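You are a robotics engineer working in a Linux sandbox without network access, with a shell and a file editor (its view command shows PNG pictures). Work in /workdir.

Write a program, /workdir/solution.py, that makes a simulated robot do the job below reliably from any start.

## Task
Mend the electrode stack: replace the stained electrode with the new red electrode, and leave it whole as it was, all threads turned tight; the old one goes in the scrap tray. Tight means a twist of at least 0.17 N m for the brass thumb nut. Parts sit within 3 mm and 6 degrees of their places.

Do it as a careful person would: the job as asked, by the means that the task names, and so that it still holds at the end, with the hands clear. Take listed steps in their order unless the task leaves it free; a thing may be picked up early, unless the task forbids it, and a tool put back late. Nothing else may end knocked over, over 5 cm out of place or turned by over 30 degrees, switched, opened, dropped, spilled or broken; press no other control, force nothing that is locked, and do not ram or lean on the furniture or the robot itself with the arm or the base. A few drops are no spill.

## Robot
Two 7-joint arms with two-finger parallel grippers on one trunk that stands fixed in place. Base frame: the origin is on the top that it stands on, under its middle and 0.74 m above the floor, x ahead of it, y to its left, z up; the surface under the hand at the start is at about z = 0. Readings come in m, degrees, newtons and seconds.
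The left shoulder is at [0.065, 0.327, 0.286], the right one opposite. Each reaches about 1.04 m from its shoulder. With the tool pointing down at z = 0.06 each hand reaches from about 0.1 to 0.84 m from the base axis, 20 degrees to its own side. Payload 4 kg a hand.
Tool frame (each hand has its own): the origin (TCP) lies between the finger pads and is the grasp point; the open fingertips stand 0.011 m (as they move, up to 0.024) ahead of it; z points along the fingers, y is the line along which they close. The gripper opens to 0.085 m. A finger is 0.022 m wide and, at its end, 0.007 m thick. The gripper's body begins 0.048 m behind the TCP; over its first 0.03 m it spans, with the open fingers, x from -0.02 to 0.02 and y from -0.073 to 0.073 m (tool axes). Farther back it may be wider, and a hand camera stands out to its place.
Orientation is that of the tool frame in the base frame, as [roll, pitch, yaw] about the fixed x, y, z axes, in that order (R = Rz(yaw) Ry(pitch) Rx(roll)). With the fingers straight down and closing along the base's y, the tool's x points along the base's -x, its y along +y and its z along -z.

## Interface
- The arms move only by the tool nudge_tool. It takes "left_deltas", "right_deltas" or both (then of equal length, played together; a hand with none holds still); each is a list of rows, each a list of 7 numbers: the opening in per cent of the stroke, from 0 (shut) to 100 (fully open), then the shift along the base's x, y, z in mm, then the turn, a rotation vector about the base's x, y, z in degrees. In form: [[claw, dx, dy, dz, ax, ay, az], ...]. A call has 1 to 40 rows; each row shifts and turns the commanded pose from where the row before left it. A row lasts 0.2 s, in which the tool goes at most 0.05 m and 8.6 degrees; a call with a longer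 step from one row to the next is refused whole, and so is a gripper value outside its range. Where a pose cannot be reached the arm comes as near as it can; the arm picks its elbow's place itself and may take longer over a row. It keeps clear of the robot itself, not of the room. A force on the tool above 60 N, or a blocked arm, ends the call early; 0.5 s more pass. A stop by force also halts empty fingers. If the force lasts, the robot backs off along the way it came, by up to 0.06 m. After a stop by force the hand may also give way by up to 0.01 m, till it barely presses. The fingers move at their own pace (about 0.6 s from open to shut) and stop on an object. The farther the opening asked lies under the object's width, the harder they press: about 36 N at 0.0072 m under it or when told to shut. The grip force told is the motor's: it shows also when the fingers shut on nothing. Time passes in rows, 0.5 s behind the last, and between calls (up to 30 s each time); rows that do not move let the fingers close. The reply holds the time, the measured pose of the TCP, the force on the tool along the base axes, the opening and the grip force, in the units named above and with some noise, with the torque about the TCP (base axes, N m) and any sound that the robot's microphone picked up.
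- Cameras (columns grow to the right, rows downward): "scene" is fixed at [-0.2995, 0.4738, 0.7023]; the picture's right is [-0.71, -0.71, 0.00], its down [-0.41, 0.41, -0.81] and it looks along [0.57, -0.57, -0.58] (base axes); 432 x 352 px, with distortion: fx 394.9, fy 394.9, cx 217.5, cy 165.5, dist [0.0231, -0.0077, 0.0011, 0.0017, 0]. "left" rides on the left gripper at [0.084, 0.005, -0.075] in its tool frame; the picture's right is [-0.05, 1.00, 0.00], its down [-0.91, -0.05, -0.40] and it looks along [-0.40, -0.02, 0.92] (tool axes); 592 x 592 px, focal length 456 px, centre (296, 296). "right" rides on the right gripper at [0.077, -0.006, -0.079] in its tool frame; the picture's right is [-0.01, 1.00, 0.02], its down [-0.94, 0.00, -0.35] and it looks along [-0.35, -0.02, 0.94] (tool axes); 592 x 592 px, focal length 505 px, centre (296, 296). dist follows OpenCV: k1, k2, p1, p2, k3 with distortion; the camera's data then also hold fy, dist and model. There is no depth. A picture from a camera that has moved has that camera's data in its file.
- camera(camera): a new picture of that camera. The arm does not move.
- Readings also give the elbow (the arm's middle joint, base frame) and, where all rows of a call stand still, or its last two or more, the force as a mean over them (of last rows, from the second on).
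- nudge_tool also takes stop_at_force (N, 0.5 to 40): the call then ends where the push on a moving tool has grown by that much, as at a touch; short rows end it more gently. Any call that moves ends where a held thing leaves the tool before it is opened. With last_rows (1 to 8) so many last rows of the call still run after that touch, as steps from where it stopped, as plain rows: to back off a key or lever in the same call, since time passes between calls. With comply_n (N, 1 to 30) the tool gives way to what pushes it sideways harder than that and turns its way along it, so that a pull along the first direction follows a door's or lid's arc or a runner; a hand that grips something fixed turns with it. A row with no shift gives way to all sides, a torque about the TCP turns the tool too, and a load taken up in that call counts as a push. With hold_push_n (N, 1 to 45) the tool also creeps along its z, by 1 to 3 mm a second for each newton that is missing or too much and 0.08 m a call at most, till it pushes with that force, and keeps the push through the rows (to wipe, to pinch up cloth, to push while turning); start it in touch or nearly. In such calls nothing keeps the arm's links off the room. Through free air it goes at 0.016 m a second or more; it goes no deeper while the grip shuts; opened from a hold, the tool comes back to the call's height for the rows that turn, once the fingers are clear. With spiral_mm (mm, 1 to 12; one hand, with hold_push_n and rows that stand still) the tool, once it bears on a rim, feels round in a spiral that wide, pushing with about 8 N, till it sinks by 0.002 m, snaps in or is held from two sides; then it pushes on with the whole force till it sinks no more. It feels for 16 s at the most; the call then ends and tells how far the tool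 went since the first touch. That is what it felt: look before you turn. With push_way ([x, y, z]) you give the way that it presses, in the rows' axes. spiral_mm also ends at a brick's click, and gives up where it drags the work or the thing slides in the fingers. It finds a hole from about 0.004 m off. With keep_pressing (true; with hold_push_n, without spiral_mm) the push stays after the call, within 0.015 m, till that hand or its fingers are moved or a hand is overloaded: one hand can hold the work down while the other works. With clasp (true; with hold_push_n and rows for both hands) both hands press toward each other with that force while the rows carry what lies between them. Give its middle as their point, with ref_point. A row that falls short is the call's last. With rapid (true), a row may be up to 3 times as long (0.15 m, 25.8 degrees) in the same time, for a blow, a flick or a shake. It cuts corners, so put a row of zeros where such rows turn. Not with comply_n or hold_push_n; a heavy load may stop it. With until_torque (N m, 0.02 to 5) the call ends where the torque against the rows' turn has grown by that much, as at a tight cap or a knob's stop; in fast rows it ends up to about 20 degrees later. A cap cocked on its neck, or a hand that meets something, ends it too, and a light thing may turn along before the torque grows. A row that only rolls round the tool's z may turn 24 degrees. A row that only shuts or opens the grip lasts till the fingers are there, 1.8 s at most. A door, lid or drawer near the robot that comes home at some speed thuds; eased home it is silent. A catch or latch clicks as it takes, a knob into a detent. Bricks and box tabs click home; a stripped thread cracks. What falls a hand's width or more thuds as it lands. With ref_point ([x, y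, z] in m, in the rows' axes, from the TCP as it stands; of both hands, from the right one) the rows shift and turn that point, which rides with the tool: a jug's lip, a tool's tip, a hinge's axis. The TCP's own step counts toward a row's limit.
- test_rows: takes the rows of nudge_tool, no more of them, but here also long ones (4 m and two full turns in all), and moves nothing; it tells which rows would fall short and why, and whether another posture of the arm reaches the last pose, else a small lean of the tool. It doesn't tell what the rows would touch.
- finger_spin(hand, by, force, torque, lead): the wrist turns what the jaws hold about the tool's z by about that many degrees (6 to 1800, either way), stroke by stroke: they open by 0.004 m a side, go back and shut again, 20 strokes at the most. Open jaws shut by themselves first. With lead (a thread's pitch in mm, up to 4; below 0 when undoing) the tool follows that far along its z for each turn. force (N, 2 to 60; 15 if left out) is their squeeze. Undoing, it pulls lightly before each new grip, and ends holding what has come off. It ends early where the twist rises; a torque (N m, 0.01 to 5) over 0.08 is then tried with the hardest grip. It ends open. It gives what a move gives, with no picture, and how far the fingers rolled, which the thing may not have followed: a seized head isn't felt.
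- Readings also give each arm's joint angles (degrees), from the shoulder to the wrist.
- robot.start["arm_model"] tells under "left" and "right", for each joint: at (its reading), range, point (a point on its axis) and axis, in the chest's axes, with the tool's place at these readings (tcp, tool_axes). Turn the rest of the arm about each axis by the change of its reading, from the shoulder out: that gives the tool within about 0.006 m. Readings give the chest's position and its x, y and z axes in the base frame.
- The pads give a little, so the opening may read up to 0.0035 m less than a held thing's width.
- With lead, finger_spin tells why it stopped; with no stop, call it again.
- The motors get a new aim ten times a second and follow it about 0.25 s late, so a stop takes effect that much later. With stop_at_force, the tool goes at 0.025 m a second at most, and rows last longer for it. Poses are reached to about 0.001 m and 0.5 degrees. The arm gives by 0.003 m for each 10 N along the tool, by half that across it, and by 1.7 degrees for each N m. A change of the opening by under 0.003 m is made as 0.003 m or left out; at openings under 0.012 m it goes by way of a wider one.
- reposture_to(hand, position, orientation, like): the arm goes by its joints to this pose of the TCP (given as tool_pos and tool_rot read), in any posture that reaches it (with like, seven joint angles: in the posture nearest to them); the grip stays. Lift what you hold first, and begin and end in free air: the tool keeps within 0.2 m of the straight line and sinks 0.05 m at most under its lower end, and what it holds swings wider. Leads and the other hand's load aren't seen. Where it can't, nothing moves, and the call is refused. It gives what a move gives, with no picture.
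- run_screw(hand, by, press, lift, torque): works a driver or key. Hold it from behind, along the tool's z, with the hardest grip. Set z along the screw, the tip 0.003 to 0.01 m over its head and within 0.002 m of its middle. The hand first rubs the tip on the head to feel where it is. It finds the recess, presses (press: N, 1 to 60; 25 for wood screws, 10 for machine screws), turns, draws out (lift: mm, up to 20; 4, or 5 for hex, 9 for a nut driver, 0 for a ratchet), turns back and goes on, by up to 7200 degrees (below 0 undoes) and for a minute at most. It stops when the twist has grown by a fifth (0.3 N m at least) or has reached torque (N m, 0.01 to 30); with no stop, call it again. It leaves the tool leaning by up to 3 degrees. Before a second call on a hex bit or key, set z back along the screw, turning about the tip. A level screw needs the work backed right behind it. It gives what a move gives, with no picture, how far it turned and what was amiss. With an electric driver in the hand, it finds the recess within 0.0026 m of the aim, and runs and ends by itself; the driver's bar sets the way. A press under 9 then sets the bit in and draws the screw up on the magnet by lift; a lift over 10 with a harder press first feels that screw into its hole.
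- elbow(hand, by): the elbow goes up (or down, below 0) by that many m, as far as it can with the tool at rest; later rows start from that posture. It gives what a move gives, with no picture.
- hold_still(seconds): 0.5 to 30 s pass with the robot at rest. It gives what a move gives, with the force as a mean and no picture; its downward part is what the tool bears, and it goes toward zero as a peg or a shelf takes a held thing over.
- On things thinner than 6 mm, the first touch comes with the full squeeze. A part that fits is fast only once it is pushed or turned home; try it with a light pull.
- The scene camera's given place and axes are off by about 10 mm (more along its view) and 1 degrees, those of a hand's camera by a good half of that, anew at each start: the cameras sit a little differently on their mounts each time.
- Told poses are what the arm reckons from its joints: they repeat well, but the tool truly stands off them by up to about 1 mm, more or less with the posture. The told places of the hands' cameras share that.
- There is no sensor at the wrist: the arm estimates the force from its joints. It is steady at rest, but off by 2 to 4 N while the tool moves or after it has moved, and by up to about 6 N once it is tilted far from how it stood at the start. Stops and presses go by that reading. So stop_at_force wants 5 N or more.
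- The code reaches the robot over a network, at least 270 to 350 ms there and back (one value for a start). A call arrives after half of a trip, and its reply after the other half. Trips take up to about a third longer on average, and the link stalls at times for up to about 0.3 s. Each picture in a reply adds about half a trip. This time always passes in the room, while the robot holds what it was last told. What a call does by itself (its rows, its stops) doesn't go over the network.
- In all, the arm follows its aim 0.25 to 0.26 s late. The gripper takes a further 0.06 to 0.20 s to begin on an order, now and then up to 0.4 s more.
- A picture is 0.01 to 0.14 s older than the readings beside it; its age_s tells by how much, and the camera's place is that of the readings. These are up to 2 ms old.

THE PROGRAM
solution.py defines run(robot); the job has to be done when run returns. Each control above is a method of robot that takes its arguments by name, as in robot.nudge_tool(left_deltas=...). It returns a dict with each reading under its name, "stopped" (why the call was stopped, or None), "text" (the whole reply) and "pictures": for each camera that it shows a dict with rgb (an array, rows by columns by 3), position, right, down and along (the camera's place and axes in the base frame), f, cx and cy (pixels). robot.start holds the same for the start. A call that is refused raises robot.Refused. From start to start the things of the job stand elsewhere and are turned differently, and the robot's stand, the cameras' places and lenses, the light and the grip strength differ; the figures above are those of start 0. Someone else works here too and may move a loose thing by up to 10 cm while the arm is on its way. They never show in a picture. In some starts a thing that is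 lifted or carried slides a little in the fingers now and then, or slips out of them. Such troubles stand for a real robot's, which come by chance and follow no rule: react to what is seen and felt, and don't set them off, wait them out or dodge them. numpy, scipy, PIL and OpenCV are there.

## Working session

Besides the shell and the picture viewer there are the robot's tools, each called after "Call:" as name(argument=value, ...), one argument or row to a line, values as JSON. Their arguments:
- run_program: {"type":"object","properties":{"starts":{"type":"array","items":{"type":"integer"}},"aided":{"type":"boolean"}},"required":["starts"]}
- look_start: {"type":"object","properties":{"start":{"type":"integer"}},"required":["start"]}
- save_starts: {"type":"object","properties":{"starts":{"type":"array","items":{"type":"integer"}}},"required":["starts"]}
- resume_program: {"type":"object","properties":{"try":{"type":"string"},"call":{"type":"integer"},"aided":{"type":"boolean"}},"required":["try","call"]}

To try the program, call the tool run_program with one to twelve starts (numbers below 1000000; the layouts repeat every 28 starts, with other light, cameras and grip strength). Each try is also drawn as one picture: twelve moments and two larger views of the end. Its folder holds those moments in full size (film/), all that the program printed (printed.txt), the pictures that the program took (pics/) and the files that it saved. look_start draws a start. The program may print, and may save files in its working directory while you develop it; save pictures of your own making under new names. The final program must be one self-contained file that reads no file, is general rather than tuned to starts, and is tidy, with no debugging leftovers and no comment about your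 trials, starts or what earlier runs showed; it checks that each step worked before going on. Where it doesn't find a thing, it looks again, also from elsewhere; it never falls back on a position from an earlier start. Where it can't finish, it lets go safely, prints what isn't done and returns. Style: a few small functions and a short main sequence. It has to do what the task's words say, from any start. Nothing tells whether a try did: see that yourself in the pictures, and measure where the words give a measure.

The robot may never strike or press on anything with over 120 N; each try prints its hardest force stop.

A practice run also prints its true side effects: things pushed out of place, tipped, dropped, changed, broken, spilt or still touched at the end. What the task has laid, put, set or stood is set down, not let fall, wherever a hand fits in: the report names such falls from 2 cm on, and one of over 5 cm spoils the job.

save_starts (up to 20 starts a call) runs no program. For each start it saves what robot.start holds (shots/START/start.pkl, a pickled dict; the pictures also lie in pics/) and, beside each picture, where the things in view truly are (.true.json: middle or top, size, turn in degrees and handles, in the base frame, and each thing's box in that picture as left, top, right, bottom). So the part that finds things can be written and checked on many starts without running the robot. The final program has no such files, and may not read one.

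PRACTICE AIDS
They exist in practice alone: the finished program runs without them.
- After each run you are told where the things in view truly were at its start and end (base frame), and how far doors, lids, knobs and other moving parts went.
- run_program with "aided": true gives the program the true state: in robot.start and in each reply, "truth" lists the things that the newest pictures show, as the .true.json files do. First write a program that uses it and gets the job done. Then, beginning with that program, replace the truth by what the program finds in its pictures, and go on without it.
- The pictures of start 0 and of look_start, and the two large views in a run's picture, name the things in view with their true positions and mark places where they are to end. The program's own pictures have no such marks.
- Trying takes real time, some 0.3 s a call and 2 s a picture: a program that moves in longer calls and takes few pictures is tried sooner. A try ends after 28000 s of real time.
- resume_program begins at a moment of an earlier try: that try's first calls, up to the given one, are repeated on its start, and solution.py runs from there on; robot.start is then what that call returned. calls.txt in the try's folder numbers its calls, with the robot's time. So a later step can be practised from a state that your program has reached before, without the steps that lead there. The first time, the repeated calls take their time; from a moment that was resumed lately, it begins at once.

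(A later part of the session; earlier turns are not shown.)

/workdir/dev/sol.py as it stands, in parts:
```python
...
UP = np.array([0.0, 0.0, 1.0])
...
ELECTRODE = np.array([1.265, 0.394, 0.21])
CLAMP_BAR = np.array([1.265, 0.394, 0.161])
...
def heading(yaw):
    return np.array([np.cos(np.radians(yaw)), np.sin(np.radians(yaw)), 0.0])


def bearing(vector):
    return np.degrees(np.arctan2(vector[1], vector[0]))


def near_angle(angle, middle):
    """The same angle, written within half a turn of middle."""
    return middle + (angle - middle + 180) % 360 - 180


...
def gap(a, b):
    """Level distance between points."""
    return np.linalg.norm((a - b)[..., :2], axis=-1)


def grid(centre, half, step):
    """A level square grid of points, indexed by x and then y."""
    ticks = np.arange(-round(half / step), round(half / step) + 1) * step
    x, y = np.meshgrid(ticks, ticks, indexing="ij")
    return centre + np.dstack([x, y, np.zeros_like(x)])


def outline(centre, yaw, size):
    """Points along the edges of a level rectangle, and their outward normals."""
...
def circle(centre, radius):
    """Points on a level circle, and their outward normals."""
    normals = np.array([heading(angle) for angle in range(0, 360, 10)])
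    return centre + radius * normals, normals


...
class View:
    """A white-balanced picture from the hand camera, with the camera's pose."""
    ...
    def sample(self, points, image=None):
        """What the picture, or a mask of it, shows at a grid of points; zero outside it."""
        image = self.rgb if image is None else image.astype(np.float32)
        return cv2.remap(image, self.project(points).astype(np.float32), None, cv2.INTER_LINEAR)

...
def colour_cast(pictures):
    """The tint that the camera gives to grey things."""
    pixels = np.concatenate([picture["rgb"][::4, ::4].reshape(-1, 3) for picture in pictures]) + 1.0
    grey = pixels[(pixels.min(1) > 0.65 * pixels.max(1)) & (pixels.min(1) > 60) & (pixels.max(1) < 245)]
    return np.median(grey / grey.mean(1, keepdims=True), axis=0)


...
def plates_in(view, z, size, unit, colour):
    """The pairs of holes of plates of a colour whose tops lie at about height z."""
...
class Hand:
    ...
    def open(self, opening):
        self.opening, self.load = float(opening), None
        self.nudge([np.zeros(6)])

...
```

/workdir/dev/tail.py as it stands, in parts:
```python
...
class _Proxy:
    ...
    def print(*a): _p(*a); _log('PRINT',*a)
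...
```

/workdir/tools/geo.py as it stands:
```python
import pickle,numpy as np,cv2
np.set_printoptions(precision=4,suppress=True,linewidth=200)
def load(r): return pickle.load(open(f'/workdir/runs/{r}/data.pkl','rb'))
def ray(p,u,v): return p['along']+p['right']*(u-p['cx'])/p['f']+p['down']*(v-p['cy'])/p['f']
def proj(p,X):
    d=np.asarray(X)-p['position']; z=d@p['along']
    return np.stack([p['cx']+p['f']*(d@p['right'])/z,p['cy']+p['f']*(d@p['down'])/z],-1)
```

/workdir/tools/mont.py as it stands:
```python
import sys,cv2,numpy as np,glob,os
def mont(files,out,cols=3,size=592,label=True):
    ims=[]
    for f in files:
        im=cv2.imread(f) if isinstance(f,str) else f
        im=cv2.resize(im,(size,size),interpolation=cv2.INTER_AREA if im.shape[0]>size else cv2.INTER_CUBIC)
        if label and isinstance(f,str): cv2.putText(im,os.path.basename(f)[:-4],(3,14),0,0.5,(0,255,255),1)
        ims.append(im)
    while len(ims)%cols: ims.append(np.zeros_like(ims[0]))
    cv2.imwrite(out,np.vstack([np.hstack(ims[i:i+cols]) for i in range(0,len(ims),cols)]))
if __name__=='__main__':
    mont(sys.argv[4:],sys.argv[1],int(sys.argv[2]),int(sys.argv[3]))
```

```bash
    return [hole for hole, sureness in rims if sureness > 0.35]


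def nut_pair(view, z=0.135, unit=0.076):
    """The two nuts on the stack, left one first, as they would lie at a stack's usual height; or None."""
    for a, b in itertools.combinations(nuts_in(view, z, unit), 2):
        if 0.75 < gap(a, b) / unit < 1.3:
            return np.array([a, b] if a[1] > b[1] else [b, a])
    return None


def tray_in(view, z, size):
    """The middle and the yaw of the yellow tray whose rim is at height z, if all of it is in view."""
    points = view.floor(z)
    mask = is_yellow(view.sample(points)).astype(np.uint8)
    for contour in cv2.findContours(mask.T, cv2.RETR_EXTERNAL, cv2.CHAIN_APPROX_NONE)[0]:
        (x, y), sides, yaw = cv2.minAreaRect(contour)
        scale = np.array([max(sides), min(sides)]) * 0.001 / size[:2]
        if np.all((scale > 0.92) & (scale < 1.2)) and cv2.contourArea(contour) > 0.85 * np.prod(sides):
            seen = points[0, 0] + np.array([x, y, 0]) * 0.001
            return at_height(view.slide(seen, z - size[2] / 2), z), yaw + 90 * (sides[1] > sides[0])
    return None


def bare_table(view):
    """Mask of the picture's wide, smooth, neutral grey areas."""
    red, green, blue = cv2.split(np.log(cv2.GaussianBlur(view.rgb, (0, 0), 2.5)))
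    neutral = (np.abs(red - blue) < 0.045) & (np.abs(green - (red + blue) / 2) < 0.04)
    glare = (view.picture["rgb"].max(2) > 245) & (view.rgb.min(2) > 200)
    light = brightness(view.rgb)
    plain = (neutral | glare) & (light > 0.4 * np.median(light))
    smooth = ndimage.gaussian_gradient_magnitude(np.log(light + 10), 1.1) < 0.016
    labels, _ = ndimage.label(ndimage.binary_erosion(plain & smooth, iterations=3, border_value=1))
    wide = (labels > 0) & (np.bincount(labels.ravel())[labels] > 0.07 * labels.size)
    return ndimage.binary_dilation(wide, iterations=7, mask=plain)


def height_bounds(views, cells, step):
    """How high things can stand on each cell, given where the views see through to the bare table."""
    masks = [bare_table(view) for view in views]
    height = np.full(cells.shape[:2], 0.28)
    for level in np.linspace(0.26, 0, 14):
        height[sum(view.sample(cells + level * UP, mask) for view, mask in zip(views, masks)) > 1.5] = level
    height = ndimage.grey_opening(height, 2)
    return np.minimum(height, 0.03 + 3 * step * ndimage.distance_transform_edt(height))


def fit_mount(views, pairs):
    """Fit the camera's mount and both nut tops to sightings from several sides; also gives the misfit in pixels."""
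    seen = np.array([view.project(pair) for view, pair in zip(views, pairs)])

    def misfit(x):
        for view in views:
            view.remount(x[:6])
        pixels = np.array([view.project(x[6:].reshape(2, 3)) for view in views]) - seen
        return np.concatenate([pixels.ravel(), x[:3] / 0.03, x[3:6] / 0.02])

    guess = np.concatenate([np.zeros(6), np.median(pairs, axis=0).ravel()])
    fit = least_squares(misfit, guess, loss="soft_l1", f_scale=0.5, x_scale=0.01)
    return fit.x[:6], fit.x[6:].reshape(2, 3), np.median(np.abs(fit.fun))


# ---------------------------------------------------------------- the things on the table

@dataclass(eq=False)
class Part:
    name: str
    colour: str
    size: np.ndarray
    point: np.ndarray = None
    yaw: float = 0.0
    fallen: bool = False

    @property
    def is_nut(self):
        return self.colour == "brass"


class Grip(NamedTuple):
    """How the fingers sit on a part: turned from its yaw, tilted, and shifted along it from its middle."""
    turn: float = 0.0
    pitch: float = 0.0
    roll: float = 0.0
    shift: float = 0.0
    slack: float = 0.016

    def pose(self, part, point, yaw):
        """The tool's pose when the part is at a place."""
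        yaw += self.turn
        depth = 0.63 * part.size[2] if part.is_nut else part.size[2] - 0.003
        depth -= 0.011 * abs(np.radians(self.pitch)) + 0.02 * abs(np.radians(self.roll))
        lean = self.pitch * heading(yaw + 90) + self.roll * heading(yaw)
        return Pose(point + self.shift * heading(yaw) - depth * UP, yaw, lean).backed(FINGERTIP)

    @property
    def awkwardness(self):
        return abs(self.pitch) + 3 * abs(self.roll) + 600 * abs(self.shift)


class Bench:
    """What is known of the table and of the things on it, and where there is room for the hand."""
    CELL = 0.008

    def __init__(self, rods, bar_top):
        self.unit = gap(*rods)
        self.rods = [at_height(rod, bar_top + ROD_OVER_BAR * self.unit) for rod in rods]
        self.middle = np.mean(self.rods, axis=0)
        self.yaw = near_angle(bearing(rods[1] - rods[0]) * 2, easy_yaw(self.middle) * 2) / 2
        self.bar_top = self.pile_top = bar_top
        self.table = bar_top - STACK_HEIGHT * self.unit
        self.tray = Part("scrap tray", "yellow", TRAY * self.unit)
        self.parts = [self.tray]
        self.cells = grid(np.array([0.3, -0.1, self.table]), 0.55, self.CELL)
        self.heights = np.zeros(self.cells.shape[:2])
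        self.robot = self.robot_points()

    @staticmethod
    def robot_points():
        """Points on the robot's post with its bracket, and on the feet of both arms."""
        rings = [circle(np.array([0, 0, z]), 0.053)[0] for z in (0.02, 0.05)]
        rings += [outline(np.array([0.015, 0, z]), 0, [0.122, 0.056])[0] for z in (0.09, 0.12)]
        for z in np.arange(0.05, 0.45, 0.04):
            rings.append(circle(np.array([0.03 - 0.2 * z, 0, z]), 0.025)[0][::3])
            rings += [circle(at_height(SHOULDER * [1, side, 1], z), 0.06)[0][::2] for side in (1, -1)]
        return np.concatenate(rings)

    def unmap(self, point, yaw, size):
        """Take a thing whose shape is known out of the map of heights."""
        self.heights[outside_by(self.cells, point, yaw, size) < 0.02] = 0
        self.heights = ndimage.grey_opening(self.heights, 3)

    def obstacles(self, skip=None):
        """Points on top of everything that the hand could meet."""
        raised = self.heights > 0
        base = at_height(self.middle, self.table + BASE_PLATE[2] * self.unit)
        points = [self.robot, self.cells[raised] + self.heights[raised, None] * UP,
                  outline(base, self.yaw, BASE_PLATE * self.unit)[0]]
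        points += [outline(at_height(self.middle, z), self.yaw, ELECTRODE * self.unit)[0]
                   for z in np.arange(self.pile_top, self.table, -0.02)]
        points += [circle(rod, 0.003)[0][::6] for rod in self.rods]
        points += [outline(part.point, part.yaw, part.size)[0] for part in self.parts
                   if part is not skip and part.point is not None]
        return np.concatenate(points)


def clearance(obstacles, pose, opening, load=None):
    """Least distance from obstacle points to the hand, and to a load of a given size between its fingers."""
    # Boxes in the tool's axes that reach back without end: least x, most x, half width, foremost z.
    boxes = [(-0.012, 0.012, opening / 2 + 0.008, FINGERTIP), (-0.012, 0.012, opening / 2 + 0.014, 0.012),
             (-0.018, 0.018, opening / 2 + 0.033, -0.022), (-0.02, 0.02, 0.07, -0.055),
             (-0.056, 0.045, 0.045, -0.09), (0.0, 0.102, 0.028, -0.072)]
    if load is not None:
        boxes.append((-load[0] / 2, load[0] / 2, load[1] / 2, FINGERTIP + 0.008))
    x, y, z = pose.rotation.inv().apply(obstacles[gap(obstacles, pose.point) < 0.2] - pose.point).T
    excess = [np.stack([np.maximum(low - x, x - high), np.abs(y) - half, z - front]) for low, high, half, front in boxes]
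    return min(np.where(e.max(0) > 0, np.linalg.norm(np.maximum(e, 0), axis=0), e.max(0)).min(initial=1) for e in excess)


# ---------------------------------------------------------------- the hand

class Hand:
    """The right hand: its moves, its grip and its camera."""

    def __init__(self, robot):
        self.robot = robot
        self.reply = robot.start
        self.opening = FULL_OPENING
        self.load = None
        self.cast = np.ones(3)
        self.mount = np.zeros(6)

    @property
    def pose(self):
        point = np.array(self.reply["right_tool_pos"])
        axes = Rotation.from_euler("xyz", self.reply["right_tool_rot"], degrees=True).as_matrix()
        lean = Rotation.align_vectors([axes[:, 2]], [-UP])[0]
        yaw = bearing(-lean.inv().apply(axes[:, 0]))
        wound = easy_yaw(point) + self.reply["right_joint angles"][6]
        return Pose(point, near_angle(yaw, wound), lean.as_rotvec(degrees=True))

    @property
    def height(self):
        return self.reply["right_tool_pos"][2]

    @property
    def width(self):
        return self.reply["right_gripper_width"]

    def call(self, tool, **arguments):
        """Use one of the robot's controls; gives why it stopped early, or an empty text."""
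        self.reply = tool(**arguments)
        stopped = self.reply["stopped"] or ""
        if self.load and self.width < 0.008:
            self.load.point, self.load.fallen = self.pose.point, True
            name, self.load = self.load.name, None
            raise Dropped(f"the {name} slipped out of the fingers")
        return stopped

    def nudge(self, steps, **options):
        rows = [[100 * self.opening / FULL_OPENING, *map(float, step)] for step in steps]
        stopped = self.call(self.robot.nudge_tool, right_deltas=rows, **options)
        if "left the tool" in stopped:
            self.call(self.robot.hold_still, seconds=1.0)
        return stopped

    def move(self, goal, step=0.035, **options):
        """Go straight to a pose, by step metres in each row; gives why it stopped early."""
        poses = poses_between(self.pose, goal, step, 8)
        steps = [[*(b.point - a.point) * 1000, *(b.rotation * a.rotation.inv()).as_rotvec(degrees=True)]
                 for a, b in zip(poses, poses[1:])]
        for first in range(0, len(steps), 40):
            stopped = self.nudge(steps[first:first + 40], **options)
            if stopped:
                return stopped
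        return ""

    def settle(self, goal):
        """Work off what a long move leaves over."""
        for _ in range(3):
            if gap(self.pose.point, goal.point) > 0.0005 or abs(near_angle(self.pose.yaw - goal.yaw, 0)) > 0.5:
                self.move(goal)

    def feel(self, goal, step=0.002, force=6):
        """Go gently toward a pose; tells whether something was in the way."""
        for _ in range(4):
            before = self.pose.point
            if not self.move(goal, step, stop_at_force=force):
                return False
            if np.linalg.norm(self.pose.point - before) < 0.0015:
                break
            step = 0.001
        return True

    def open(self, opening):
        self.opening, self.load = float(opening), None
        self.nudge([np.zeros(6)])

    def grasp(self, part):
        """Shut the fingers; tells whether the part is between them."""
        self.open(0)
        self.load = part if abs(self.width - part.size[1]) < 0.004 else None
        return self.load is not None

    def feel_for_rod(self):
        """Press the load down lightly and circle till it slips over the rod ends."""
        self.nudge(np.zeros((3, 6)), hold_push_n=5, spiral_mm=4)

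    def spin(self, **options):
        return self.call(self.robot.finger_spin, hand="right", **options)

    def raise_elbow(self):
        self.call(self.robot.elbow, hand="right", by=0.4)

    def picture(self):
        return self.robot.camera(camera="right")["pictures"]["right"]

    def look(self):
        return View(self.picture(), self.cast, self.mount)


def take_up_posture(robot, side, pose):
    """Bring an arm to a pose high over the table, with its elbow up."""
    mirror = 1 if side == "right" else -1
    way = bearing(pose.point - SHOULDER * [1, mirror, 1])
    like = [mirror * way, 20, 0, 90, 0, 70, near_angle(180 + mirror * (pose.yaw - way), 0)]
    return robot.reposture_to(hand=side, position=pose.point.tolist(), like=[float(angle) for angle in like],
                              orientation=pose.rotation.as_euler("xyz", degrees=True).tolist())


def ready_arms(hand):
    """Lift both hands, put the left one aside and the right one where the survey begins."""
    robot = hand.robot
    rises = {f"{side}_deltas": [[100, 0, 0, 100 * max(0.45 - robot.start[f"{side}_tool_pos"][2], 0), 0, 0, 0]] * 10
             for side in ("left", "right")}
    robot.nudge_tool(**rises)
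    take_up_posture(robot, "left", Pose(np.array([0.12, 0.62, 0.5]), 180))
    hand.reply = take_up_posture(robot, "right", SURVEY[0].at(0.4))


# ---------------------------------------------------------------- getting to know the scene

def pictures_from(hand, poses):
    pictures = []
    for pose in poses:
        hand.move(pose)
        pictures.append(hand.picture())
    return pictures


def stack_sightings(hand, pictures):
    """The views that agree on where the stack's pair of nuts is, each with its pair."""
    views = [View(picture, hand.cast, hand.mount) for picture in pictures]
    seen = [(view, pair) for view in views if (pair := nut_pair(view)) is not None]
    groups = [[other for other in seen if gap(other[1].mean(0), pair.mean(0)) < 0.04] for _, pair in seen]
    return max(groups, key=len, default=[])


def find_stack(hand):
    """Look over the table; gives the pictures and roughly the stack's middle."""
    pictures = []
    for poses in (SURVEY, WIDER_SURVEY):
        pictures += pictures_from(hand, poses)
        hand.cast = colour_cast(pictures)
        seen = stack_sightings(hand, pictures)
        if len(seen) >= 2:
            return pictures, np.mean([pair for _, pair in seen], axis=(0, 1))
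    raise GiveUp("the stack was not found")


def calibrate(hand, middle):
    """Circle over the stack to learn how the camera sits; gives the pictures and the tops of the nuts."""
    pictures = []
    for turns in ((135, 45, -45, -135), (-100, -20, 20, 100)):
        heights = (0.28, 0.205, 0.205, 0.28) * 2
        poses = [Pose(at_height(middle, z), easy_yaw(middle) + turn) for z, turn in zip(heights, np.repeat(turns, 2))]
        hand.move(poses[0].at(hand.height))
        pictures += pictures_from(hand, poses)
        seen = stack_sightings(hand, pictures)
        if len(seen) >= 6:
            mount, tops, misfit = fit_mount(*zip(*seen))
            if misfit < 1:
                hand.mount = mount
                return pictures, tops
    raise GiveUp("the nuts could not be measured")


def touch(hand, point, yaw):
    """The height of the surface near a point, felt with the shut fingertips."""
    above = Pose(point + (FINGERTIP + 0.025) * UP, yaw)
    hand.move(above.at(max(hand.height, above.point[2])))
    hand.move(above)
    if not hand.feel(above.backed(-0.05)):
        raise GiveUp("the top of the stack was not felt")
    surface = hand.height - FINGERTIP - 0.001
    hand.move(hand.pose.backed(0.03))
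    return surface


def measure_stack(hand, tops):
    """Touch a nut and the clamp bar: that fixes the heights, which the camera alone leaves open."""
    yaw = Bench(tops, tops[0, 2]).yaw
    hand.open(0)
    error = touch(hand, tops[0], yaw) - tops[0, 2]
    hand.mount[3:] += hand.look().axes.T @ UP * error
    return Bench(tops, touch(hand, tops.mean(0) + (error - NUT[2] * gap(*tops)) * UP, yaw))


def survey(hand):
    """Find and measure the stack and map the table; gives the bench and the views."""
    overview, middle = find_stack(hand)
    close, tops = calibrate(hand, middle)
    bench = measure_stack(hand, tops)
    views = [View(picture, hand.cast, hand.mount) for picture in overview + close]
    bench.heights = height_bounds(views, bench.cells, bench.CELL)
    bench.unmap(bench.middle, bench.yaw, BASE_PLATE * bench.unit)
    return bench, views


# ---------------------------------------------------------------- finding and handling loose parts

class Handler:
    """Finds, picks up, carries and sets down the loose things on the bench."""

    def __init__(self, hand, bench):
        self.hand, self.bench = hand, bench
        self.grip = Grip()

    def has_room(self, poses, margin=0.012):
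        load, obstacles = self.hand.load, self.bench.obstacles(self.hand.load)
        return all(reachable(pose) and clearance(obstacles, pose, self.hand.width, load and load.size) > margin
                   for pose in poses)

    def travel(self, goal):
        """Go to a pose: up as far as is needed to pass over everything, across, and down."""
        start = self.hand.pose
        levels = np.arange(max(start.point[2], goal.point[2]), 0.37, 0.015)
        z = next((z for z in levels if self.has_room(poses_between(start.at(z), goal.at(z), 0.015, 10)[1:])), 0.37)
        for pose in (start.at(z), goal.at(z), goal):
            if len(poses_between(self.hand.pose, pose, 0.002, 1)) > 2 and self.hand.move(pose):
                raise GiveUp("the hand met something on its way")

    def views_of(self, point, height=0.22):
        """Views of a point on the table from several sides, as long as more are asked for."""
        for turn, side in itertools.product((0, -90, 90, 180), (0.05, -0.05)):
            yaw = self.bench.yaw + turn
            for z in (height, 0.3, 0.37):
                offset = side * heading(yaw + 90) - (0.36 * z - 0.05) * heading(yaw)
                pose = Pose(at_height(point + offset, z), yaw)
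                if self.has_room([pose]):
                    self.travel(pose)
                    yield self.hand.look()
                    break

    def views_of_table(self):
        for pose in SURVEY + WIDER_SURVEY:
            self.travel(pose)
            yield self.hand.look()

    def sight(self, part, view, z=None):
        """The part's holes in a view, as they would lie at height z (on the table if left out); or None."""
        bench = self.bench
        z = bench.table + part.size[2] if z is None else z
        if part.is_nut:
            others = [view.slide(other.point, z) for other in bench.parts if other.is_nut and other is not part]
            found = [hole[None] for hole in nuts_in(view, z, bench.unit) if all(gap(hole, o) > 0.015 for o in others)]
        else:
            found = plates_in(view, z, part.size, bench.unit, part.colour)
        if not found:
            return None
        holes = found[0] if part.point is None else min(found, key=lambda holes: gap(holes.mean(0), part.point))
        holes = holes[np.argsort(holes @ heading(part.yaw))]
        self.place_by_holes(part, holes)
        return holes

    @staticmethod
    def place_by_holes(part, holes):
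        part.point = np.mean(holes, axis=0)
        part.yaw = bearing(holes[1] - holes[0]) if len(holes) == 2 else part.yaw

    def pin_down(self, part):
        """Measure the part's place from two views that agree; tells whether that worked."""
        last = None
        for view in self.views_of(part.point):
            holes = self.sight(part, view)
            if holes is None:
                continue
            if last and gap(last[0], view.eye) > 0.04:
                eyes = np.array([last[0], view.eye])
                meetings, misses = zip(*(triangulate(eyes, np.array(pair)) for pair in zip(last[1], holes)))
                lift = np.array(meetings)[:, 2] - self.bench.table - part.size[2]
                if max(misses) < 0.0012 and -0.005 < lift.min() and lift.max() < 0.05:
                    self.place_by_holes(part, meetings)
                    return True
            last = view.eye, holes
        return False

    def locate(self, part):
        """Find a part where it was last seen, or else anywhere on the table."""
        if part.point is not None and self.pin_down(part):
            return
        if not any(self.sight(part, view) is not None and self.pin_down(part) for view in self.views_of_table()):
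            raise GiveUp(f"the {part.name} was not found")

    def sight_tray(self, views):
        tray = self.bench.tray
        for view in views:
            if place := tray_in(view, self.bench.table + tray.size[2], tray.size):
                tray.point, tray.yaw = place
                return True
        return False

    def locate_tray(self):
        tray = self.bench.tray
        nearby = [] if tray.point is None else self.views_of(tray.point, 0.28)
        if not self.sight_tray(itertools.chain(nearby, self.views_of_table())):
            raise GiveUp("the scrap tray was not found")

    def choose_grip(self, part):
        """The plainest grip on a part that the arm reaches and has room for."""
        obstacles = self.bench.obstacles(part)
        turns = range(0, 360, 30) if part.is_nut else (0, 180)
        shifts = (0,) if part.is_nut else (0, 0.015, -0.015, 0.028, -0.028)
        options = itertools.product(turns, (0, 12, -12, 24, -24), (0, 14, -14), shifts, (0.016, 0.008))
        grips = sorted(itertools.starmap(Grip, options), key=lambda grip: (
            grip.awkwardness, -grip.slack, abs(near_angle(part.yaw + grip.turn - self.bench.yaw, 0))))
        best, most = None, -0.004
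        for grip in grips:
            pose = grip.pose(part, part.point, part.yaw)
            room = clearance(obstacles, pose, part.size[1] + grip.slack) if reachable(pose) else -1
            if room > 0.004:
                return grip
            if room > most:
                best, most = grip, room
        if best is None:
            raise GiveUp(f"there is no room to take hold of the {part.name}")
        return best

    def near_hole(self, part, yaw):
        """How far along yaw the part's hole nearest the camera lies from where it should; None if it has gone."""
        expected = part.point - (0 if part.is_nut else self.bench.unit / 2) * heading(yaw)
        hole, sureness = centre_hole(self.hand.look(), expected, HOLE_RADIUS * self.bench.unit,
                                     yellowness if part.is_nut else brightness)
        return (hole - expected) @ heading(yaw) if sureness > 0.3 else None

    def pick(self, part):
        """Take a part off the table; tells whether it is in the hand."""
        hand = self.hand
        self.locate(part)
        self.grip = self.choose_grip(part)
        pose = self.grip.pose(part, part.point, part.yaw)
        hand.open(part.size[1] + self.grip.slack)
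        self.travel(pose.backed(0.045))
        hand.settle(pose.backed(0.045))
        if self.near_hole(part, pose.yaw) is not None:
            if hand.feel(pose, 0.004):
                hand.move(hand.pose.backed(0.0015))
            if hand.height < pose.point[2] + 0.005 and self.near_hole(part, pose.yaw) is not None:
                if not hand.grasp(part):
                    hand.open(part.size[1] + self.grip.slack)
        hand.move(pose.backed(0.045), 0.015)
        return hand.load is part

    def free_spot(self, part):
        """A place near the stack with room round it for the part and the hand."""
        bench, obstacles = self.bench, self.bench.obstacles(part)
        cells = bench.cells[::2, ::2][bench.heights[::2, ::2] == 0] + part.size[2] * UP
        cells = cells[(cells[:, 0] > 0.08) & (gap(cells, SHOULDER) > 0.28) & (gap(cells, SHOULDER) < 0.62)]
        cost = gap(cells, bench.middle) + 0.3 * np.abs(gap(cells, SHOULDER) - 0.42)
        for spare, turn in ((0.04, 0), (0.04, 90), (0.02, 0), (0.02, 90)):
            yaw = bench.yaw - turn - self.grip.turn
            for cell in cells[np.argsort(cost)]:
                pose = self.grip.pose(part, cell, yaw)
                level = Grip(self.grip.turn).pose(part, cell - 0.004 * UP, yaw)
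                if (reachable(pose) and clearance(obstacles, level, part.size[1] + 0.016, part.size + spare) > 0.012
                        and clearance(obstacles, pose, part.size[1] + 0.016) > 0.012):
                    return cell, yaw
        raise GiveUp(f"there is no room to put down the {part.name}")

    def set_down(self, part, point, yaw):
        """Lower the part in the hand to a place and let go; if it meets something early, keep it and tell so."""
        hand, pose = self.hand, self.grip.pose(part, point, yaw)
        above = pose.at(pose.point[2] + 0.04)
        self.travel(above)
        landed = hand.feel(pose.at(pose.point[2] - 0.008)) and hand.height < pose.point[2] + 0.01
        if landed:
            hand.open(part.size[1] + 0.012)
            part.point, part.yaw, part.fallen = point, yaw, False
        hand.move(above, 0.015)
        return landed

    def park(self, part):
        """Set the part in the hand down on a free spot of the table."""
        self.grip = self.grip._replace(roll=0.0)
        for _ in range(4):
            point, yaw = self.free_spot(part)
            if self.set_down(part, point, yaw):
                return
            self.bench.heights[outside_by(self.bench.cells, point, yaw, part.size) < 0.01] = 0.03
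        raise GiveUp(f"the {part.name} could not be put down")

    def fetch(self, part):
        """Get a part squarely into the hand; one that lay badly is first put down where there is room."""
        for _ in range(6):
            if self.pick(part):
                if not part.fallen and self.grip.awkwardness == 0:
                    self.grip = Grip()
                    return
                self.park(part)
        raise GiveUp(f"the {part.name} could not be picked up")


# ---------------------------------------------------------------- the work on the stack

class Repair(Handler):
    """Takes the stack apart and builds it up again."""

    def take_stock(self, views):
        """Find the tray and the red electrode before anything is undone; gives the red electrode."""
        bench = self.bench
        red = Part("red electrode", "red", ELECTRODE * bench.unit)
        bench.parts.append(red)
        if not self.sight_tray(views):
            self.locate_tray()
        bench.unmap(bench.tray.point, bench.tray.yaw, bench.tray.size)
        if not any(self.sight(red, view) is not None for view in views):
            self.locate(red)
        bench.unmap(red.point, red.yaw, red.size)
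        return red

    def over_rods(self, part, point):
        """The pose that holds a part just clear of the rod ends."""
        return Grip().pose(part, point + (part.size[2] + 0.012) * UP, self.bench.yaw)

    def nut_lift(self, nut, rod):
        """How far over the clamp bar the nut sits on a rod, by the camera; None if it isn't there."""
        seat = at_height(rod, self.bench.bar_top + nut.size[2])
        self.hand.open(nut.size[1] + 0.016)
        self.hand.move(self.hand.pose.at(seat[2] + 0.05))
        for turn in (0, -60, 60):
            self.hand.move(Pose(seat + 0.05 * UP, self.bench.yaw + turn))
            view = self.hand.look()
            for hole in nuts_in(view, seat[2] + 0.004, self.bench.unit):
                top, miss = triangulate(np.array([view.eye, rod + UP]), np.array([hole, rod]))
                if miss < 0.002 and -0.004 < top[2] - seat[2] < 0.02:
                    nut.point = at_height(rod, top[2])
                    return top[2] - seat[2]
        return None

    def reach_nut(self, nut):
        """Put the open fingers round a nut on its rod."""
        pose = Grip().pose(nut, nut.point, self.bench.yaw)
        self.hand.raise_elbow()
        self.hand.move(pose.backed(0.016))
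        self.hand.settle(pose.backed(0.016))
        if self.hand.feel(pose, 0.004):
            raise GiveUp("the fingers do not go round the nut")

    def unscrew(self, nut, rod):
        """Turn a nut off its rod and lift it clear."""
        self.travel(Pose(rod + 0.05 * UP, self.bench.yaw))
        for _ in range(12):
            if self.nut_lift(nut, rod) is None:
                raise Dropped(f"the {nut.name} fell off its rod")
            self.reach_nut(nut)
            if "come off" in self.hand.spin(by=-1800, lead=-THREAD_PITCH_MM) and self.hand.grasp(nut):
                self.grip = Grip()
                if not self.hand.feel(self.hand.pose.at(self.over_rods(nut, rod).point[2]), 0.003, 10):
                    return
        raise GiveUp(f"the {nut.name} does not come off")

    def remove_nut(self, rod):
        nut = Part("thumb nut", "brass", NUT * self.bench.unit, rod, self.bench.yaw)
        self.bench.parts.append(nut)
        try:
            self.unscrew(nut, rod)
            self.park(nut)
        except Dropped as mishap:
            print(mishap)
            self.locate(nut)
        return nut

    def top_colour(self):
        """The colour of the uppermost plate on the rods."""
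        bench = self.bench
        for turn in (0, -50, 50):
            self.travel(Pose(bench.middle + 0.05 * UP, bench.yaw + turn))
            top = at_height(bench.middle, bench.pile_top)
            if colour := face_colour(self.hand.look(), top, bench.yaw, ELECTRODE * bench.unit):
                return colour
        raise GiveUp("the top of the stack could not be made out")

    def top_plate(self):
        bench, colour = self.bench, self.top_colour()
        if bench.pile_top == bench.bar_top:
            return Part("clamp bar", "grey", CLAMP_BAR * bench.unit)
        if colour in ("red", "brown"):
            return Part("stained electrode", "brown", ELECTRODE * bench.unit)
        if colour == "grey":
            raise GiveUp("no stained electrode was found")
        return Part(f"{colour} electrode", colour, ELECTRODE * bench.unit)

    def lift_off(self, plate):
        """Draw the uppermost plate up off the rods."""
        hand, bench = self.hand, self.bench
        seat, clear = at_height(bench.middle, bench.pile_top), self.over_rods(plate, bench.middle)
        self.grip = Grip()
        for _ in range(4):
            hand.open(plate.size[1] + 0.016)
            self.travel(clear)
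            hand.settle(clear)
            try:
                if hand.feel(self.grip.pose(plate, seat, bench.yaw), 0.005) or not hand.grasp(plate):
                    continue
                if hand.feel(clear, 0.005, 12) and hand.move(hand.pose.at(clear.point[2]), 0.003, comply_n=2):
                    continue
            except Dropped as mishap:
                print(mishap)
                hand.open(plate.size[1] + 0.016)
                if self.top_plate().colour == plate.colour:
                    continue
            bench.pile_top -= plate.size[2]
            bench.parts.append(plate)
            return
        raise GiveUp(f"the {plate.name} does not come off the rods")

    def remove_plate(self, plate):
        self.lift_off(plate)
        try:
            if self.hand.load:
                return self.park(plate)
        except Dropped as mishap:
            print(mishap)
        self.locate(plate)

    def pose_in_tray(self, plate):
        """The least tilted pose that the arm reaches and that holds the plate on the tray's floor."""
        bench, tray = self.bench, self.bench.tray
        point = at_height(tray.point, bench.table + TRAY_FLOOR * bench.unit + plate.size[2])
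        obstacles, inward = bench.obstacles(plate), heading(bearing(point - SHOULDER) + 90)
        for tilt, skew, turn in itertools.product((0, 5, 10, 15, 20, 25, 30, -10, -20), (0, 20, -20), (0, 180)):
            yaw = near_angle(2 * tray.yaw, 2 * bench.yaw) / 2 + skew + turn
            pose = Grip().pose(plate, point, yaw).backed(-FINGERTIP)._replace(lean=tilt * inward).backed(FINGERTIP)
            if reachable(pose) and clearance(obstacles, pose.at(pose.point[2] + 0.03), plate.size[1] + 0.012) > 0.008:
                return pose
        raise GiveUp("the scrap tray is out of reach")

    def lay_in_tray(self, plate):
        """Lower the plate in the hand into the tray and let go, unless it meets the rim."""
        hand, pose = self.hand, self.pose_in_tray(plate)
        sag = np.abs(pose.rotation.as_matrix()[2, :2]) @ plate.size[:2] / 2
        above = pose.at(pose.point[2] + sag + 0.04)
        self.travel(above)
        if hand.feel(pose.at(pose.point[2] - 0.008), force=5) and hand.height < pose.point[2] + sag + 0.01:
            hand.open(plate.size[1] + 0.012)
            plate.point, plate.yaw = at_height(self.bench.tray.point, self.bench.table + plate.size[2]), pose.yaw
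        hand.move(above, 0.015)

    def is_in_tray(self, plate):
        tray = self.bench.tray
        self.locate(plate)
        self.locate_tray()
        edge, _ = outline(plate.point, plate.yaw, plate.size)
        return outside_by(edge, tray.point, tray.yaw, tray.size).max() < 0 and plate.point[2] < tray.point[2] + 0.002

    def scrap(self, plate):
        """Take the stained electrode off the rods and lay it in the tray."""
        self.locate_tray()
        self.lift_off(plate)
        for _ in range(6):
            try:
                if not self.hand.load:
                    if self.is_in_tray(plate):
                        return
                    self.fetch(plate)
                self.lay_in_tray(plate)
                if self.hand.load:
                    self.park(plate)
            except Dropped as mishap:
                print(mishap)
        raise GiveUp("the stained electrode is not in the scrap tray")

    def thread_on(self, part, axis, top):
        """Slide the part in the hand down the rods till its top is at a height; tells whether it got there."""
        hand, clear = self.hand, self.over_rods(part, axis)
        seated = Grip().pose(part, at_height(axis, top), self.bench.yaw).point[2]
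        entered = clear.point[2] - 0.012 - 0.005
        self.travel(clear)
        hand.settle(clear)
        for _ in range(3):
            if hand.height < entered or not hand.feel(hand.pose.at(entered)):
                if hand.height > seated + 0.015:
                    hand.feel(hand.pose.at(seated + 0.008), 0.005)
                hand.feel(hand.pose.at(seated - 0.004), 0.0015)
            if hand.height < seated + 0.003:
                return True
            hand.feel_for_rod()
        return hand.height < seated + 0.006

    def install(self, plate):
        """Put a plate back on the rods and see that it lies on top of the pile."""
        hand, bench = self.hand, self.bench
        clear = self.over_rods(plate, bench.middle).point[2]
        for _ in range(5):
            try:
                self.fetch(plate)
                if not self.thread_on(plate, bench.middle, bench.pile_top + plate.size[2]):
                    hand.move(hand.pose.at(clear), 0.005)
                    self.park(plate)
                    continue
            except Dropped as mishap:
                print(mishap)
            hand.open(plate.size[1] + 0.016)
            hand.move(hand.pose.at(max(clear, hand.height)), 0.02)
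            bench.pile_top += plate.size[2]
            if self.top_colour() == plate.colour:
                return bench.parts.remove(plate)
            bench.pile_top -= plate.size[2]
        raise GiveUp(f"the {plate.name} does not go on the rods")

    def start_nut(self, nut, rod):
        """Set a nut on its rod and give it a first turn."""
        for _ in range(5):
            try:
                self.fetch(nut)
                if not self.thread_on(nut, rod, self.bench.bar_top + THREAD_LENGTH * self.bench.unit + nut.size[2]):
                    self.hand.move(self.over_rods(nut, rod), 0.005)
                    self.park(nut)
                    continue
                self.hand.load = None
                self.hand.spin(by=360, lead=THREAD_PITCH_MM)
            except Dropped as mishap:
                print(mishap)
                self.travel(Pose(rod + 0.05 * UP, self.bench.yaw))
            if self.nut_lift(nut, rod) is not None:
                return
        raise GiveUp(f"a {nut.name} does not go on its rod")

    def tighten(self, nut, rod):
        """Turn a nut down till it sits on the clamp bar and resists the tightening torque."""
        self.travel(Pose(rod + 0.05 * UP, self.bench.yaw))
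        stopped = ""
        for _ in range(12):
            lift = self.nut_lift(nut, rod)
            if lift is None:
                self.start_nut(nut, rod)
            elif lift < 0.0015 and ("torque asked for" in stopped or "too hard" in stopped):
                return
            self.reach_nut(nut)
            stopped = self.hand.spin(by=1800, lead=THREAD_PITCH_MM, torque=TIGHT_TORQUE)
        raise GiveUp(f"a {nut.name} is not tight")

    def stand_clear(self):
        """Put down what is still in the hand, if that can be done, and lift the hand away."""
        hand = self.hand
        try:
            if hand.load:
                hand.feel(hand.pose.at(self.bench.table), 0.004)
        except Dropped as mishap:
            print(mishap)
        hand.open(min(hand.width + 0.012, FULL_OPENING))
        hand.move(hand.pose.at(0.33), 0.02)


def mend(repair, views, to_do):
    red = repair.take_stock(views)
    rods = repair.bench.rods
    nuts = [repair.remove_nut(rod) for rod in rods]
    good = []
    while (plate := repair.top_plate()).colour != "brown":
        repair.remove_plate(plate)
        good.append(plate)
    repair.scrap(plate)
    to_do.pop(0)
    for plate in [red, *reversed(good)]:
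        repair.install(plate)
    to_do.pop(0)
    for nut, rod in zip(nuts, rods):
        repair.start_nut(nut, rod)
        repair.tighten(nut, rod)
    for nut, rod in zip(nuts, rods):
        repair.tighten(nut, rod)
    to_do.pop(0)


def run(robot):
    hand, repair = Hand(robot), None
    to_do = ["stained electrode to the scrap tray", "stack rebuilt with the red electrode", "both nuts tight"]
    try:
        ready_arms(hand)
        bench, views = survey(hand)
        repair = Repair(hand, bench)
        mend(repair, views, to_do)
    except (GiveUp, robot.Refused) as reason:
        print(f"Stopped: {reason}. Not done: {'; '.join(to_do)}.")
    if repair:
        repair.stand_clear()
E
cat > dev/tail.py <<'E'


# ======== development logging (not part of the final program)
import functools, pickle, traceback
np.set_printoptions(precision=4, suppress=True, linewidth=250)
_depth=[0]; _state={'n':0,'t':0,'truth':{}}
def _log(*a):
    with open('log.txt','a') as f: f.write('%3d %6.1f '%(_state['n'],_state['t'])+' '*_depth[0]+' '.join(map(str,a))+'\n')
def _s(x):
    if isinstance(x,Part): return '<%s %s %.1f%s>'%(x.name,x.point,x.yaw,' fallen' if x.fallen else '')
    if isinstance(x,Pose): return 'P(%s %.1f %s)'%(x.point,x.yaw,np.round(x.lean,1) if np.abs(x.lean).max()>1 else '')
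    if isinstance(x,(View,Hand,Bench,Handler,dict)): return ''
    if isinstance(x,Grip): return 'G%s'%(tuple(x),)
    if isinstance(x,(list,tuple)): return '['+' '.join(filter(None,(_s(y) for y in x[:6])))+']'
    if isinstance(x,float): return '%.4f'%x
    return str(x).replace('\n','')[:150]
def _trace(f,quiet=False):
    @functools.wraps(f)
    def g(*a,**k):
        if not quiet: _log('>',f.__name__,*filter(None,map(_s,a)))
        _depth[0]+=1
        try: r=f(*a,**k)
        except Exception as e: _depth[0]-=1; _log('!',f.__name__,repr(e)); raise
        _depth[0]-=1
        part=[x for x in a if isinstance(x,Part)]
        if quiet or r is not None: _log('<',f.__name__,_s(r),*(map(_s,part) if f.__name__=='pin_down' else []))
        return r
    return g
class _Proxy:
    def __init__(s,r): s._r=r; s.start=r.start; s.Refused=r.Refused
    def __getattr__(s,name):
        f=getattr(s._r,name)
        def g(**k):
            r=f(**k); _state['n']+=1; _state['t']=r.get('time',_state['t'])
            opts={a:b for a,b in k.items() if 'deltas' not in a and a not in('hand','camera','position','orientation','like')}
            if name=='camera':
                ch=[]
                for t in r.get('truth') or []:
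                    if 'centre' in t:
                        key=(t['name'],tuple(t['centre']),t.get('tilt'))
                        if key not in _state['truth']: _state['truth'][key]=1; ch.append('%s %s y%s t%s z%s;'%(t['name'],t['centre'],t['yaw'],t.get('tilt'),t['foot_top_z']))
                _log('. cam',*(['TRUE']+ch if ch else []))
            else:
                extra=[l for l in r['text'].split('\n') if not l.startswith(('time','left_','right_','chest','left joints allow','right joints allow'))]
                _log('.',name[:5],len(k.get('right_deltas',[])),opts or '',np.array(r['right_tool_pos']),r['right_tool_rot'],'F',r['right_force'],'w',r['right_gripper_width'],'q',np.round(r['right_joint angles']).astype(int),'e%.2f'%r['right_elbow'][2],*[e[:200] for e in extra])
            return r
        return g
for _n in ('find_stack','calibrate','touch','measure_stack'): globals()[_n]=_trace(globals()[_n])
for _n in ('fit_mount','tray_in'): globals()[_n]=_trace(globals()[_n],True)
for _c in (Handler,Repair):
    for _n,_f in list(vars(_c).items()):
        if callable(_f) and not isinstance(_f,staticmethod) and _n not in('__init__','has_room','over_rods','views_of','views_of_table','travel'):
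            setattr(_c,_n,_trace(_f,_n in('sight','choose_grip','free_spot','near_hole','pose_in_tray')))
_run=run
def run(robot):
    global print
    _p=print
    def print(*a): _p(*a); _log('PRINT',*a)
    t=time.process_time()
    try: _run(_Proxy(robot))
    except Exception: print(traceback.format_exc()[-900:])
    print('calls',_state['n'],'sim',_state['t'],'cpu %.0f'%(time.process_time()-t))
E
cat > dev/build.sh <<'E'
#!/bin/bash
cd /workdir; (cat dev/sol.py; echo; echo "import builtins; print=builtins.print"; cat dev/tail.py $1) > solution.py; python -c "import solution"
E
chmod +x dev/build.sh; dev/build.sh
cat > /tmp/t7.py <<'E'
import sys,glob,time; sys.path[:0]=['tools','dev']
from geo import load
from sol import *
import pickle
np.set_printoptions(precision=1,suppress=True,linewidth=220)
M=pickle.load(open('out/mounts2.pkl','rb'))
for r,(m,N,X) in M.items():
    D=load(r); S=[d for d in D if d['tag'] in 'sc']; cast=colour_cast([d['pic'] for d in S[:6]]); t=time.time()
    u=gap(*N); table=N[:,2].min()-1.83*u
    s=''
    for d in S:
        p=nut_pair(View(d['pic'],cast,np.zeros(6))); s+='-' if p is None else '+' if np.abs(p-X)[:,:2].max()<0.025 else 'X'
    s+=' tray'
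    T={t['name']:t for d in S for t in d['truth']}
    for d in S:
        p=tray_in(View(d['pic'],cast,m),table+TRAY[2]*u,TRAY*u)
        if p: s+=' %.0f/%.0f'%(gap(p[0],np.array(T['scrap tray']['centre']))*1000,near_angle(2*(p[1]-T['scrap tray']['yaw']),0)/2)
    s+=' %s red '%(np.array(T['scrap tray']['size'])/u/TRAY*100)
    for d in D[:24]:
        if d['tag'] not in('s','c','r1','r2','after'): continue
        e=[t for t in d['truth'] if t['name']=='red electrode']; v=View(d['pic'],cast,m)
        p=plates_in(v,table+ELECTRODE[2]*u,ELECTRODE*u,u,'red')
        s+=('.' if not e else '-') if not p else 'X' if not e or len(p)>1 else '%d'%min(9,gap(p[0].mean(0),np.array(e[0]['centre']))*1000)
        for c in ('grey','brown','yellow','blue'):
            if plates_in(v,table+ELECTRODE[2]*u,ELECTRODE*u,u,c): s+='['+c+']'
    print(r[9:].ljust(2),s)
E
time python /tmp/t7.py
```

```text
0  --+++++++++++++ tray 3/-0 3/0 3/-0 4/0 3/0 [100.2  99.7 101.4] red --0[grey]0[grey]00[grey]0--[grey]-[grey]00000
1  +++---+++++++++ tray 2/-1 4/-0 5/-0 [100.1  99.6  97.7] red -[grey]1[grey]1111[grey]0[grey]-------2
14 --+++++++++++++ tray 3/-0 2/-0 1/-0 3/-0 2/-0 3/-0 2/-0 [100.1 100.2  98.8] red -0[grey]-[grey]-[grey]-[grey]1[grey]X1[grey]0[grey]001-11
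15 -++--++++++++++ tray 3/-0 4/0 12/90 4/-0 5/0 5/0 [100.1 100.   98.5] red -[grey]--[grey]1[grey]1[grey][yellow]0-[grey]--[grey]-----0
19 -++---+++++++++ tray 4/-0 4/0 5/-0 3/-0 2/-0 5/-0 5/-0 5/-0 [99.9 99.9 99.4] red -[grey]-0[grey]0[grey]0[grey]0[grey]0----[grey]0--0
20 --+++++++++++++ tray 3/0 4/-0 4/-0 5/0 5/-0 5/-0 3/-0 6/-0 5/-0 [100.1  99.9  98.4] red -[grey]-[grey]1101010[grey]011-11
2  -+++++++++++++ tray 3/0 4/0 4/0 2/1 4/0 4/1 [100.   99.3  97.9] red .[grey].000[grey]---..00000011[grey]1
8  -+++++++++++++ tray 2/-0 4/-0 4/-0 5/-0 [99.6 99.8 99.5] red -[grey]-[grey]-[grey][brown]-[grey][brown]-[brown]------[brown]----[brown]-[brown]-[brown]-[brown]-[brown]
10 -+++++++++++++ tray 3/1 4/1 4/1 4/1 1/1 5/1 5/1 [100.4 100.4  99.3] red -[grey]-10[grey]12--[grey]11111100000
13 --++++++++++++ tray 3/-0 6/-1 7/-0 6/-1 3/-0 [ 99.7 100.   97.7] red -[grey]-[grey]01[grey]1[grey]-----[grey]000000110
16 -+++++++++++++ tray 2/-0 3/-0 3/-0 2/-0 2/-0 3/-0 3/-0 4/-0 [ 99.7 100.1  99.5] red -[grey]-[grey]00[grey]1--[grey]-[grey]--0--10-0[grey]00[grey]
17 -+++++++++++++ tray 3/-1 6/-1 5/-1 4/-1 [ 99.5  99.8 101.5] red --001-[grey]0-[grey]--0-100[grey]010[grey]0
22 -+++++++++++++ tray 3/-0 4/-1 5/-1 5/-1 2/-1 3/-0 6/-0 6/-0 [99.7 99.1 98.2] red -[grey]-X11[grey]1[grey]1[grey]---100011000
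23 -+---+++++++++ tray 3/-1 3/-1 3/-1 [100.1  99.6  99.9] red --1222-[grey]-[grey]-----111100
27 -+++++++++++++ tray 4/1 6/1 5/1 [ 99.4  99.3 100.7] red -[grey]-001---[grey]--1-1110110
3  -+++++++++++++ tray 2/-0 4/-0 3/-0 4/-0 [100.2 100.2  99.7] red -[grey]00110---00-0011010
5  -++--+++++++++ tray 3/-1 5/-1 4/-1 5/-1 6/-1 [100.2  99.9 100.6] red -[grey]-1223--------1[grey]1000
9  -+++++++++++++ tray 5/0 7/0 6/0 6/0 [100.3  99.9 100.1] red -[grey]-[grey]1[grey]1[grey]01[grey]0---1-0100100
real	1m11.545s
user	1m12.192s
sys	0m2.040s
```

```bash
cd /workdir && cat > /tmp/t8.py <<'E'
import sys,glob,time; sys.path[:0]=['tools','dev']
from geo import load
from sol import *
from mont import mont
import pickle
np.set_printoptions(precision=2,suppress=True,linewidth=220)
M=pickle.load(open('out/mounts2.pkl','rb')); ims=[]
def hs(rgb):
    h,s,v=cv2.cvtColor(np.median(rgb.reshape(-1,3),0)[None,None].astype(np.float32),cv2.COLOR_RGB2HSV)[0,0]; return '%4.0f/%.2f/%3.0f'%(near_angle(h,120),s,v)
for r,(m,N,X) in M.items():
    D=load(r); S=[d for d in D if d['tag'] in 'sc']; cast=colour_cast([d['pic'] for d in S[:6]])
    u=gap(*N); table=N[:,2].min()-1.83*u; yaw=bearing(N[1]-N[0])
    T={t['name']:t for d in S for t in d['truth']}
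    v=View(S[-7]['pic'],cast,m); s=''
    for n in ('green','stained','yellow','purple','blue'):
        c=np.array(T[n+' electrode']['centre'])-heading(yaw+90)*0.197*u
        s+=' '+hs(v.sample(np.array([[c+heading(yaw)*k*u for k in(-.55,-.5,-.4,-.3,.3,.4,.5,.55)]])))
    s+=' | red'; k=0
    for d in D:
        e=[t for t in d['truth'] if t['name']=='red electrode']; v=View(d['pic'],cast,m)
        if e and k<3:
            P=outline(np.array(e[0]['centre'])+UP*0.008,e[0]['yaw'],ELECTRODE*u*[.9,.72,1])[0]; c=v.sample(P[None])
            if (c[...,0]>1.3*c[...,1]).mean()>0.9: s+=' '+hs(c); k+=1
    print(r[9:].ljust(2),cast,s)
    for d in S[:3]:
        v=View(d['pic'],cast,m)
        for p in plates_in(v,table+CLAMP_BAR[2]*u,CLAMP_BAR*u,u,'grey')[:1]:
            im=np.clip(v.sample(grid(p.mean(0),0.07,0.0007)),0,255).astype(np.uint8)[...,::-1].copy()
            for q in p: cv2.circle(im,tuple(((q-p.mean(0))/0.0007+100)[1::-1].astype(int).tolist()),9,(0,0,255))
            ims.append(im)
mont(ims[:24],'out/v.png',8,200)
E
python /tmp/t8.py
```

```text
0  [1.06 0.99 0.95]   144/0.45/ 97   19/0.46/ 80   45/0.65/147  269/0.37/119  216/0.57/136 | red    4/0.63/146    4/0.74/147    4/0.72/145
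1  [1.05 0.99 0.96]   136/0.46/108   16/0.40/ 96   44/0.61/169  266/0.37/142  213/0.55/158 | red   -3/0.74/195   -4/0.64/198   -3/0.71/191
14 [1.02 1.   0.98]   142/0.44/ 85   19/0.47/ 74   45/0.63/136  272/0.35/107  217/0.54/121 | red    4/0.68/130    3/0.69/122    4/0.73/116
15 [1.   1.02 0.98]   144/0.42/109   21/0.51/ 99   49/0.65/169  270/0.37/141  218/0.55/161 | red    7/0.76/164    7/0.76/176    7/0.77/169
19 [1.03 1.01 0.96]   144/0.54/ 83   22/0.59/ 70   47/0.78/130  272/0.43/106  217/0.64/123 | red    5/0.61/142    6/0.75/136    6/0.74/139
20 [0.98 0.99 1.03]   143/0.54/111   20/0.56/ 95   47/0.78/172  270/0.42/143  217/0.64/166 | red    5/0.84/156    5/0.83/160    5/0.84/153
2  [1.06 0.98 0.96]   138/0.46/102   17/0.48/ 88   45/0.66/159  269/0.39/133  214/0.56/144 | red   -1/0.65/177   -0/0.71/179    0/0.73/175
8  [0.98 0.99 1.03]   146/0.45/107   24/0.53/ 90   51/0.70/163  275/0.34/132  219/0.54/155 | red   10/0.73/174   11/0.83/159   11/0.84/158
10 [1.   1.05 0.95]   143/0.50/ 96   20/0.51/ 82   46/0.68/150  272/0.37/119  216/0.57/134 | red    4/0.68/136    4/0.73/131    4/0.74/139
13 [1.02 0.98 1.  ]   142/0.47/101   19/0.49/ 88   46/0.63/160  270/0.37/131  215/0.55/145 | red    3/0.70/172    3/0.71/184    2/0.54/185
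16 [1.04 1.   0.96]   139/0.47/102   17/0.54/ 90   45/0.73/160  270/0.40/132  215/0.61/146 | red    2/0.75/185    1/0.74/182    2/0.78/186
17 [1.11 0.97 0.92]   141/0.53/100   17/0.55/ 86   46/0.73/156  268/0.40/129  215/0.60/143 | red    1/0.73/173    2/0.78/162    1/0.75/173
22 [0.98 1.   1.02]   141/0.50/104   18/0.49/ 87   46/0.67/159  268/0.39/132  215/0.59/145 | red    1/0.57/173    2/0.71/168    2/0.73/164
23 [1.01 1.   0.99]   142/0.42/112   17/0.39/ 96   46/0.63/173  267/0.37/144  217/0.57/161 | red    0/0.45/179    2/0.70/165    2/0.72/165
27 [1.02 1.01 0.97]   141/0.42/108   19/0.46/ 94   48/0.63/165  270/0.36/139  215/0.54/154 | red    4/0.75/155    5/0.77/154    5/0.71/165
3  [1.05 0.97 0.97]   134/0.45/107    9/0.40/ 93   41/0.59/167  265/0.38/137  213/0.55/144 | red   -8/0.69/170   -9/0.62/158   -8/0.66/154
5  [1.04 0.96 1.  ]   143/0.52/ 81   20/0.52/ 68   47/0.71/126  269/0.39/105  215/0.58/116 | red    4/0.77/107    4/0.77/117    4/0.75/130
9  [0.96 1.01 1.03]   142/0.45/111   19/0.47/ 97   47/0.65/172  268/0.37/143  216/0.58/159 | red    2/0.60/186    3/0.74/152    3/0.74/169
```

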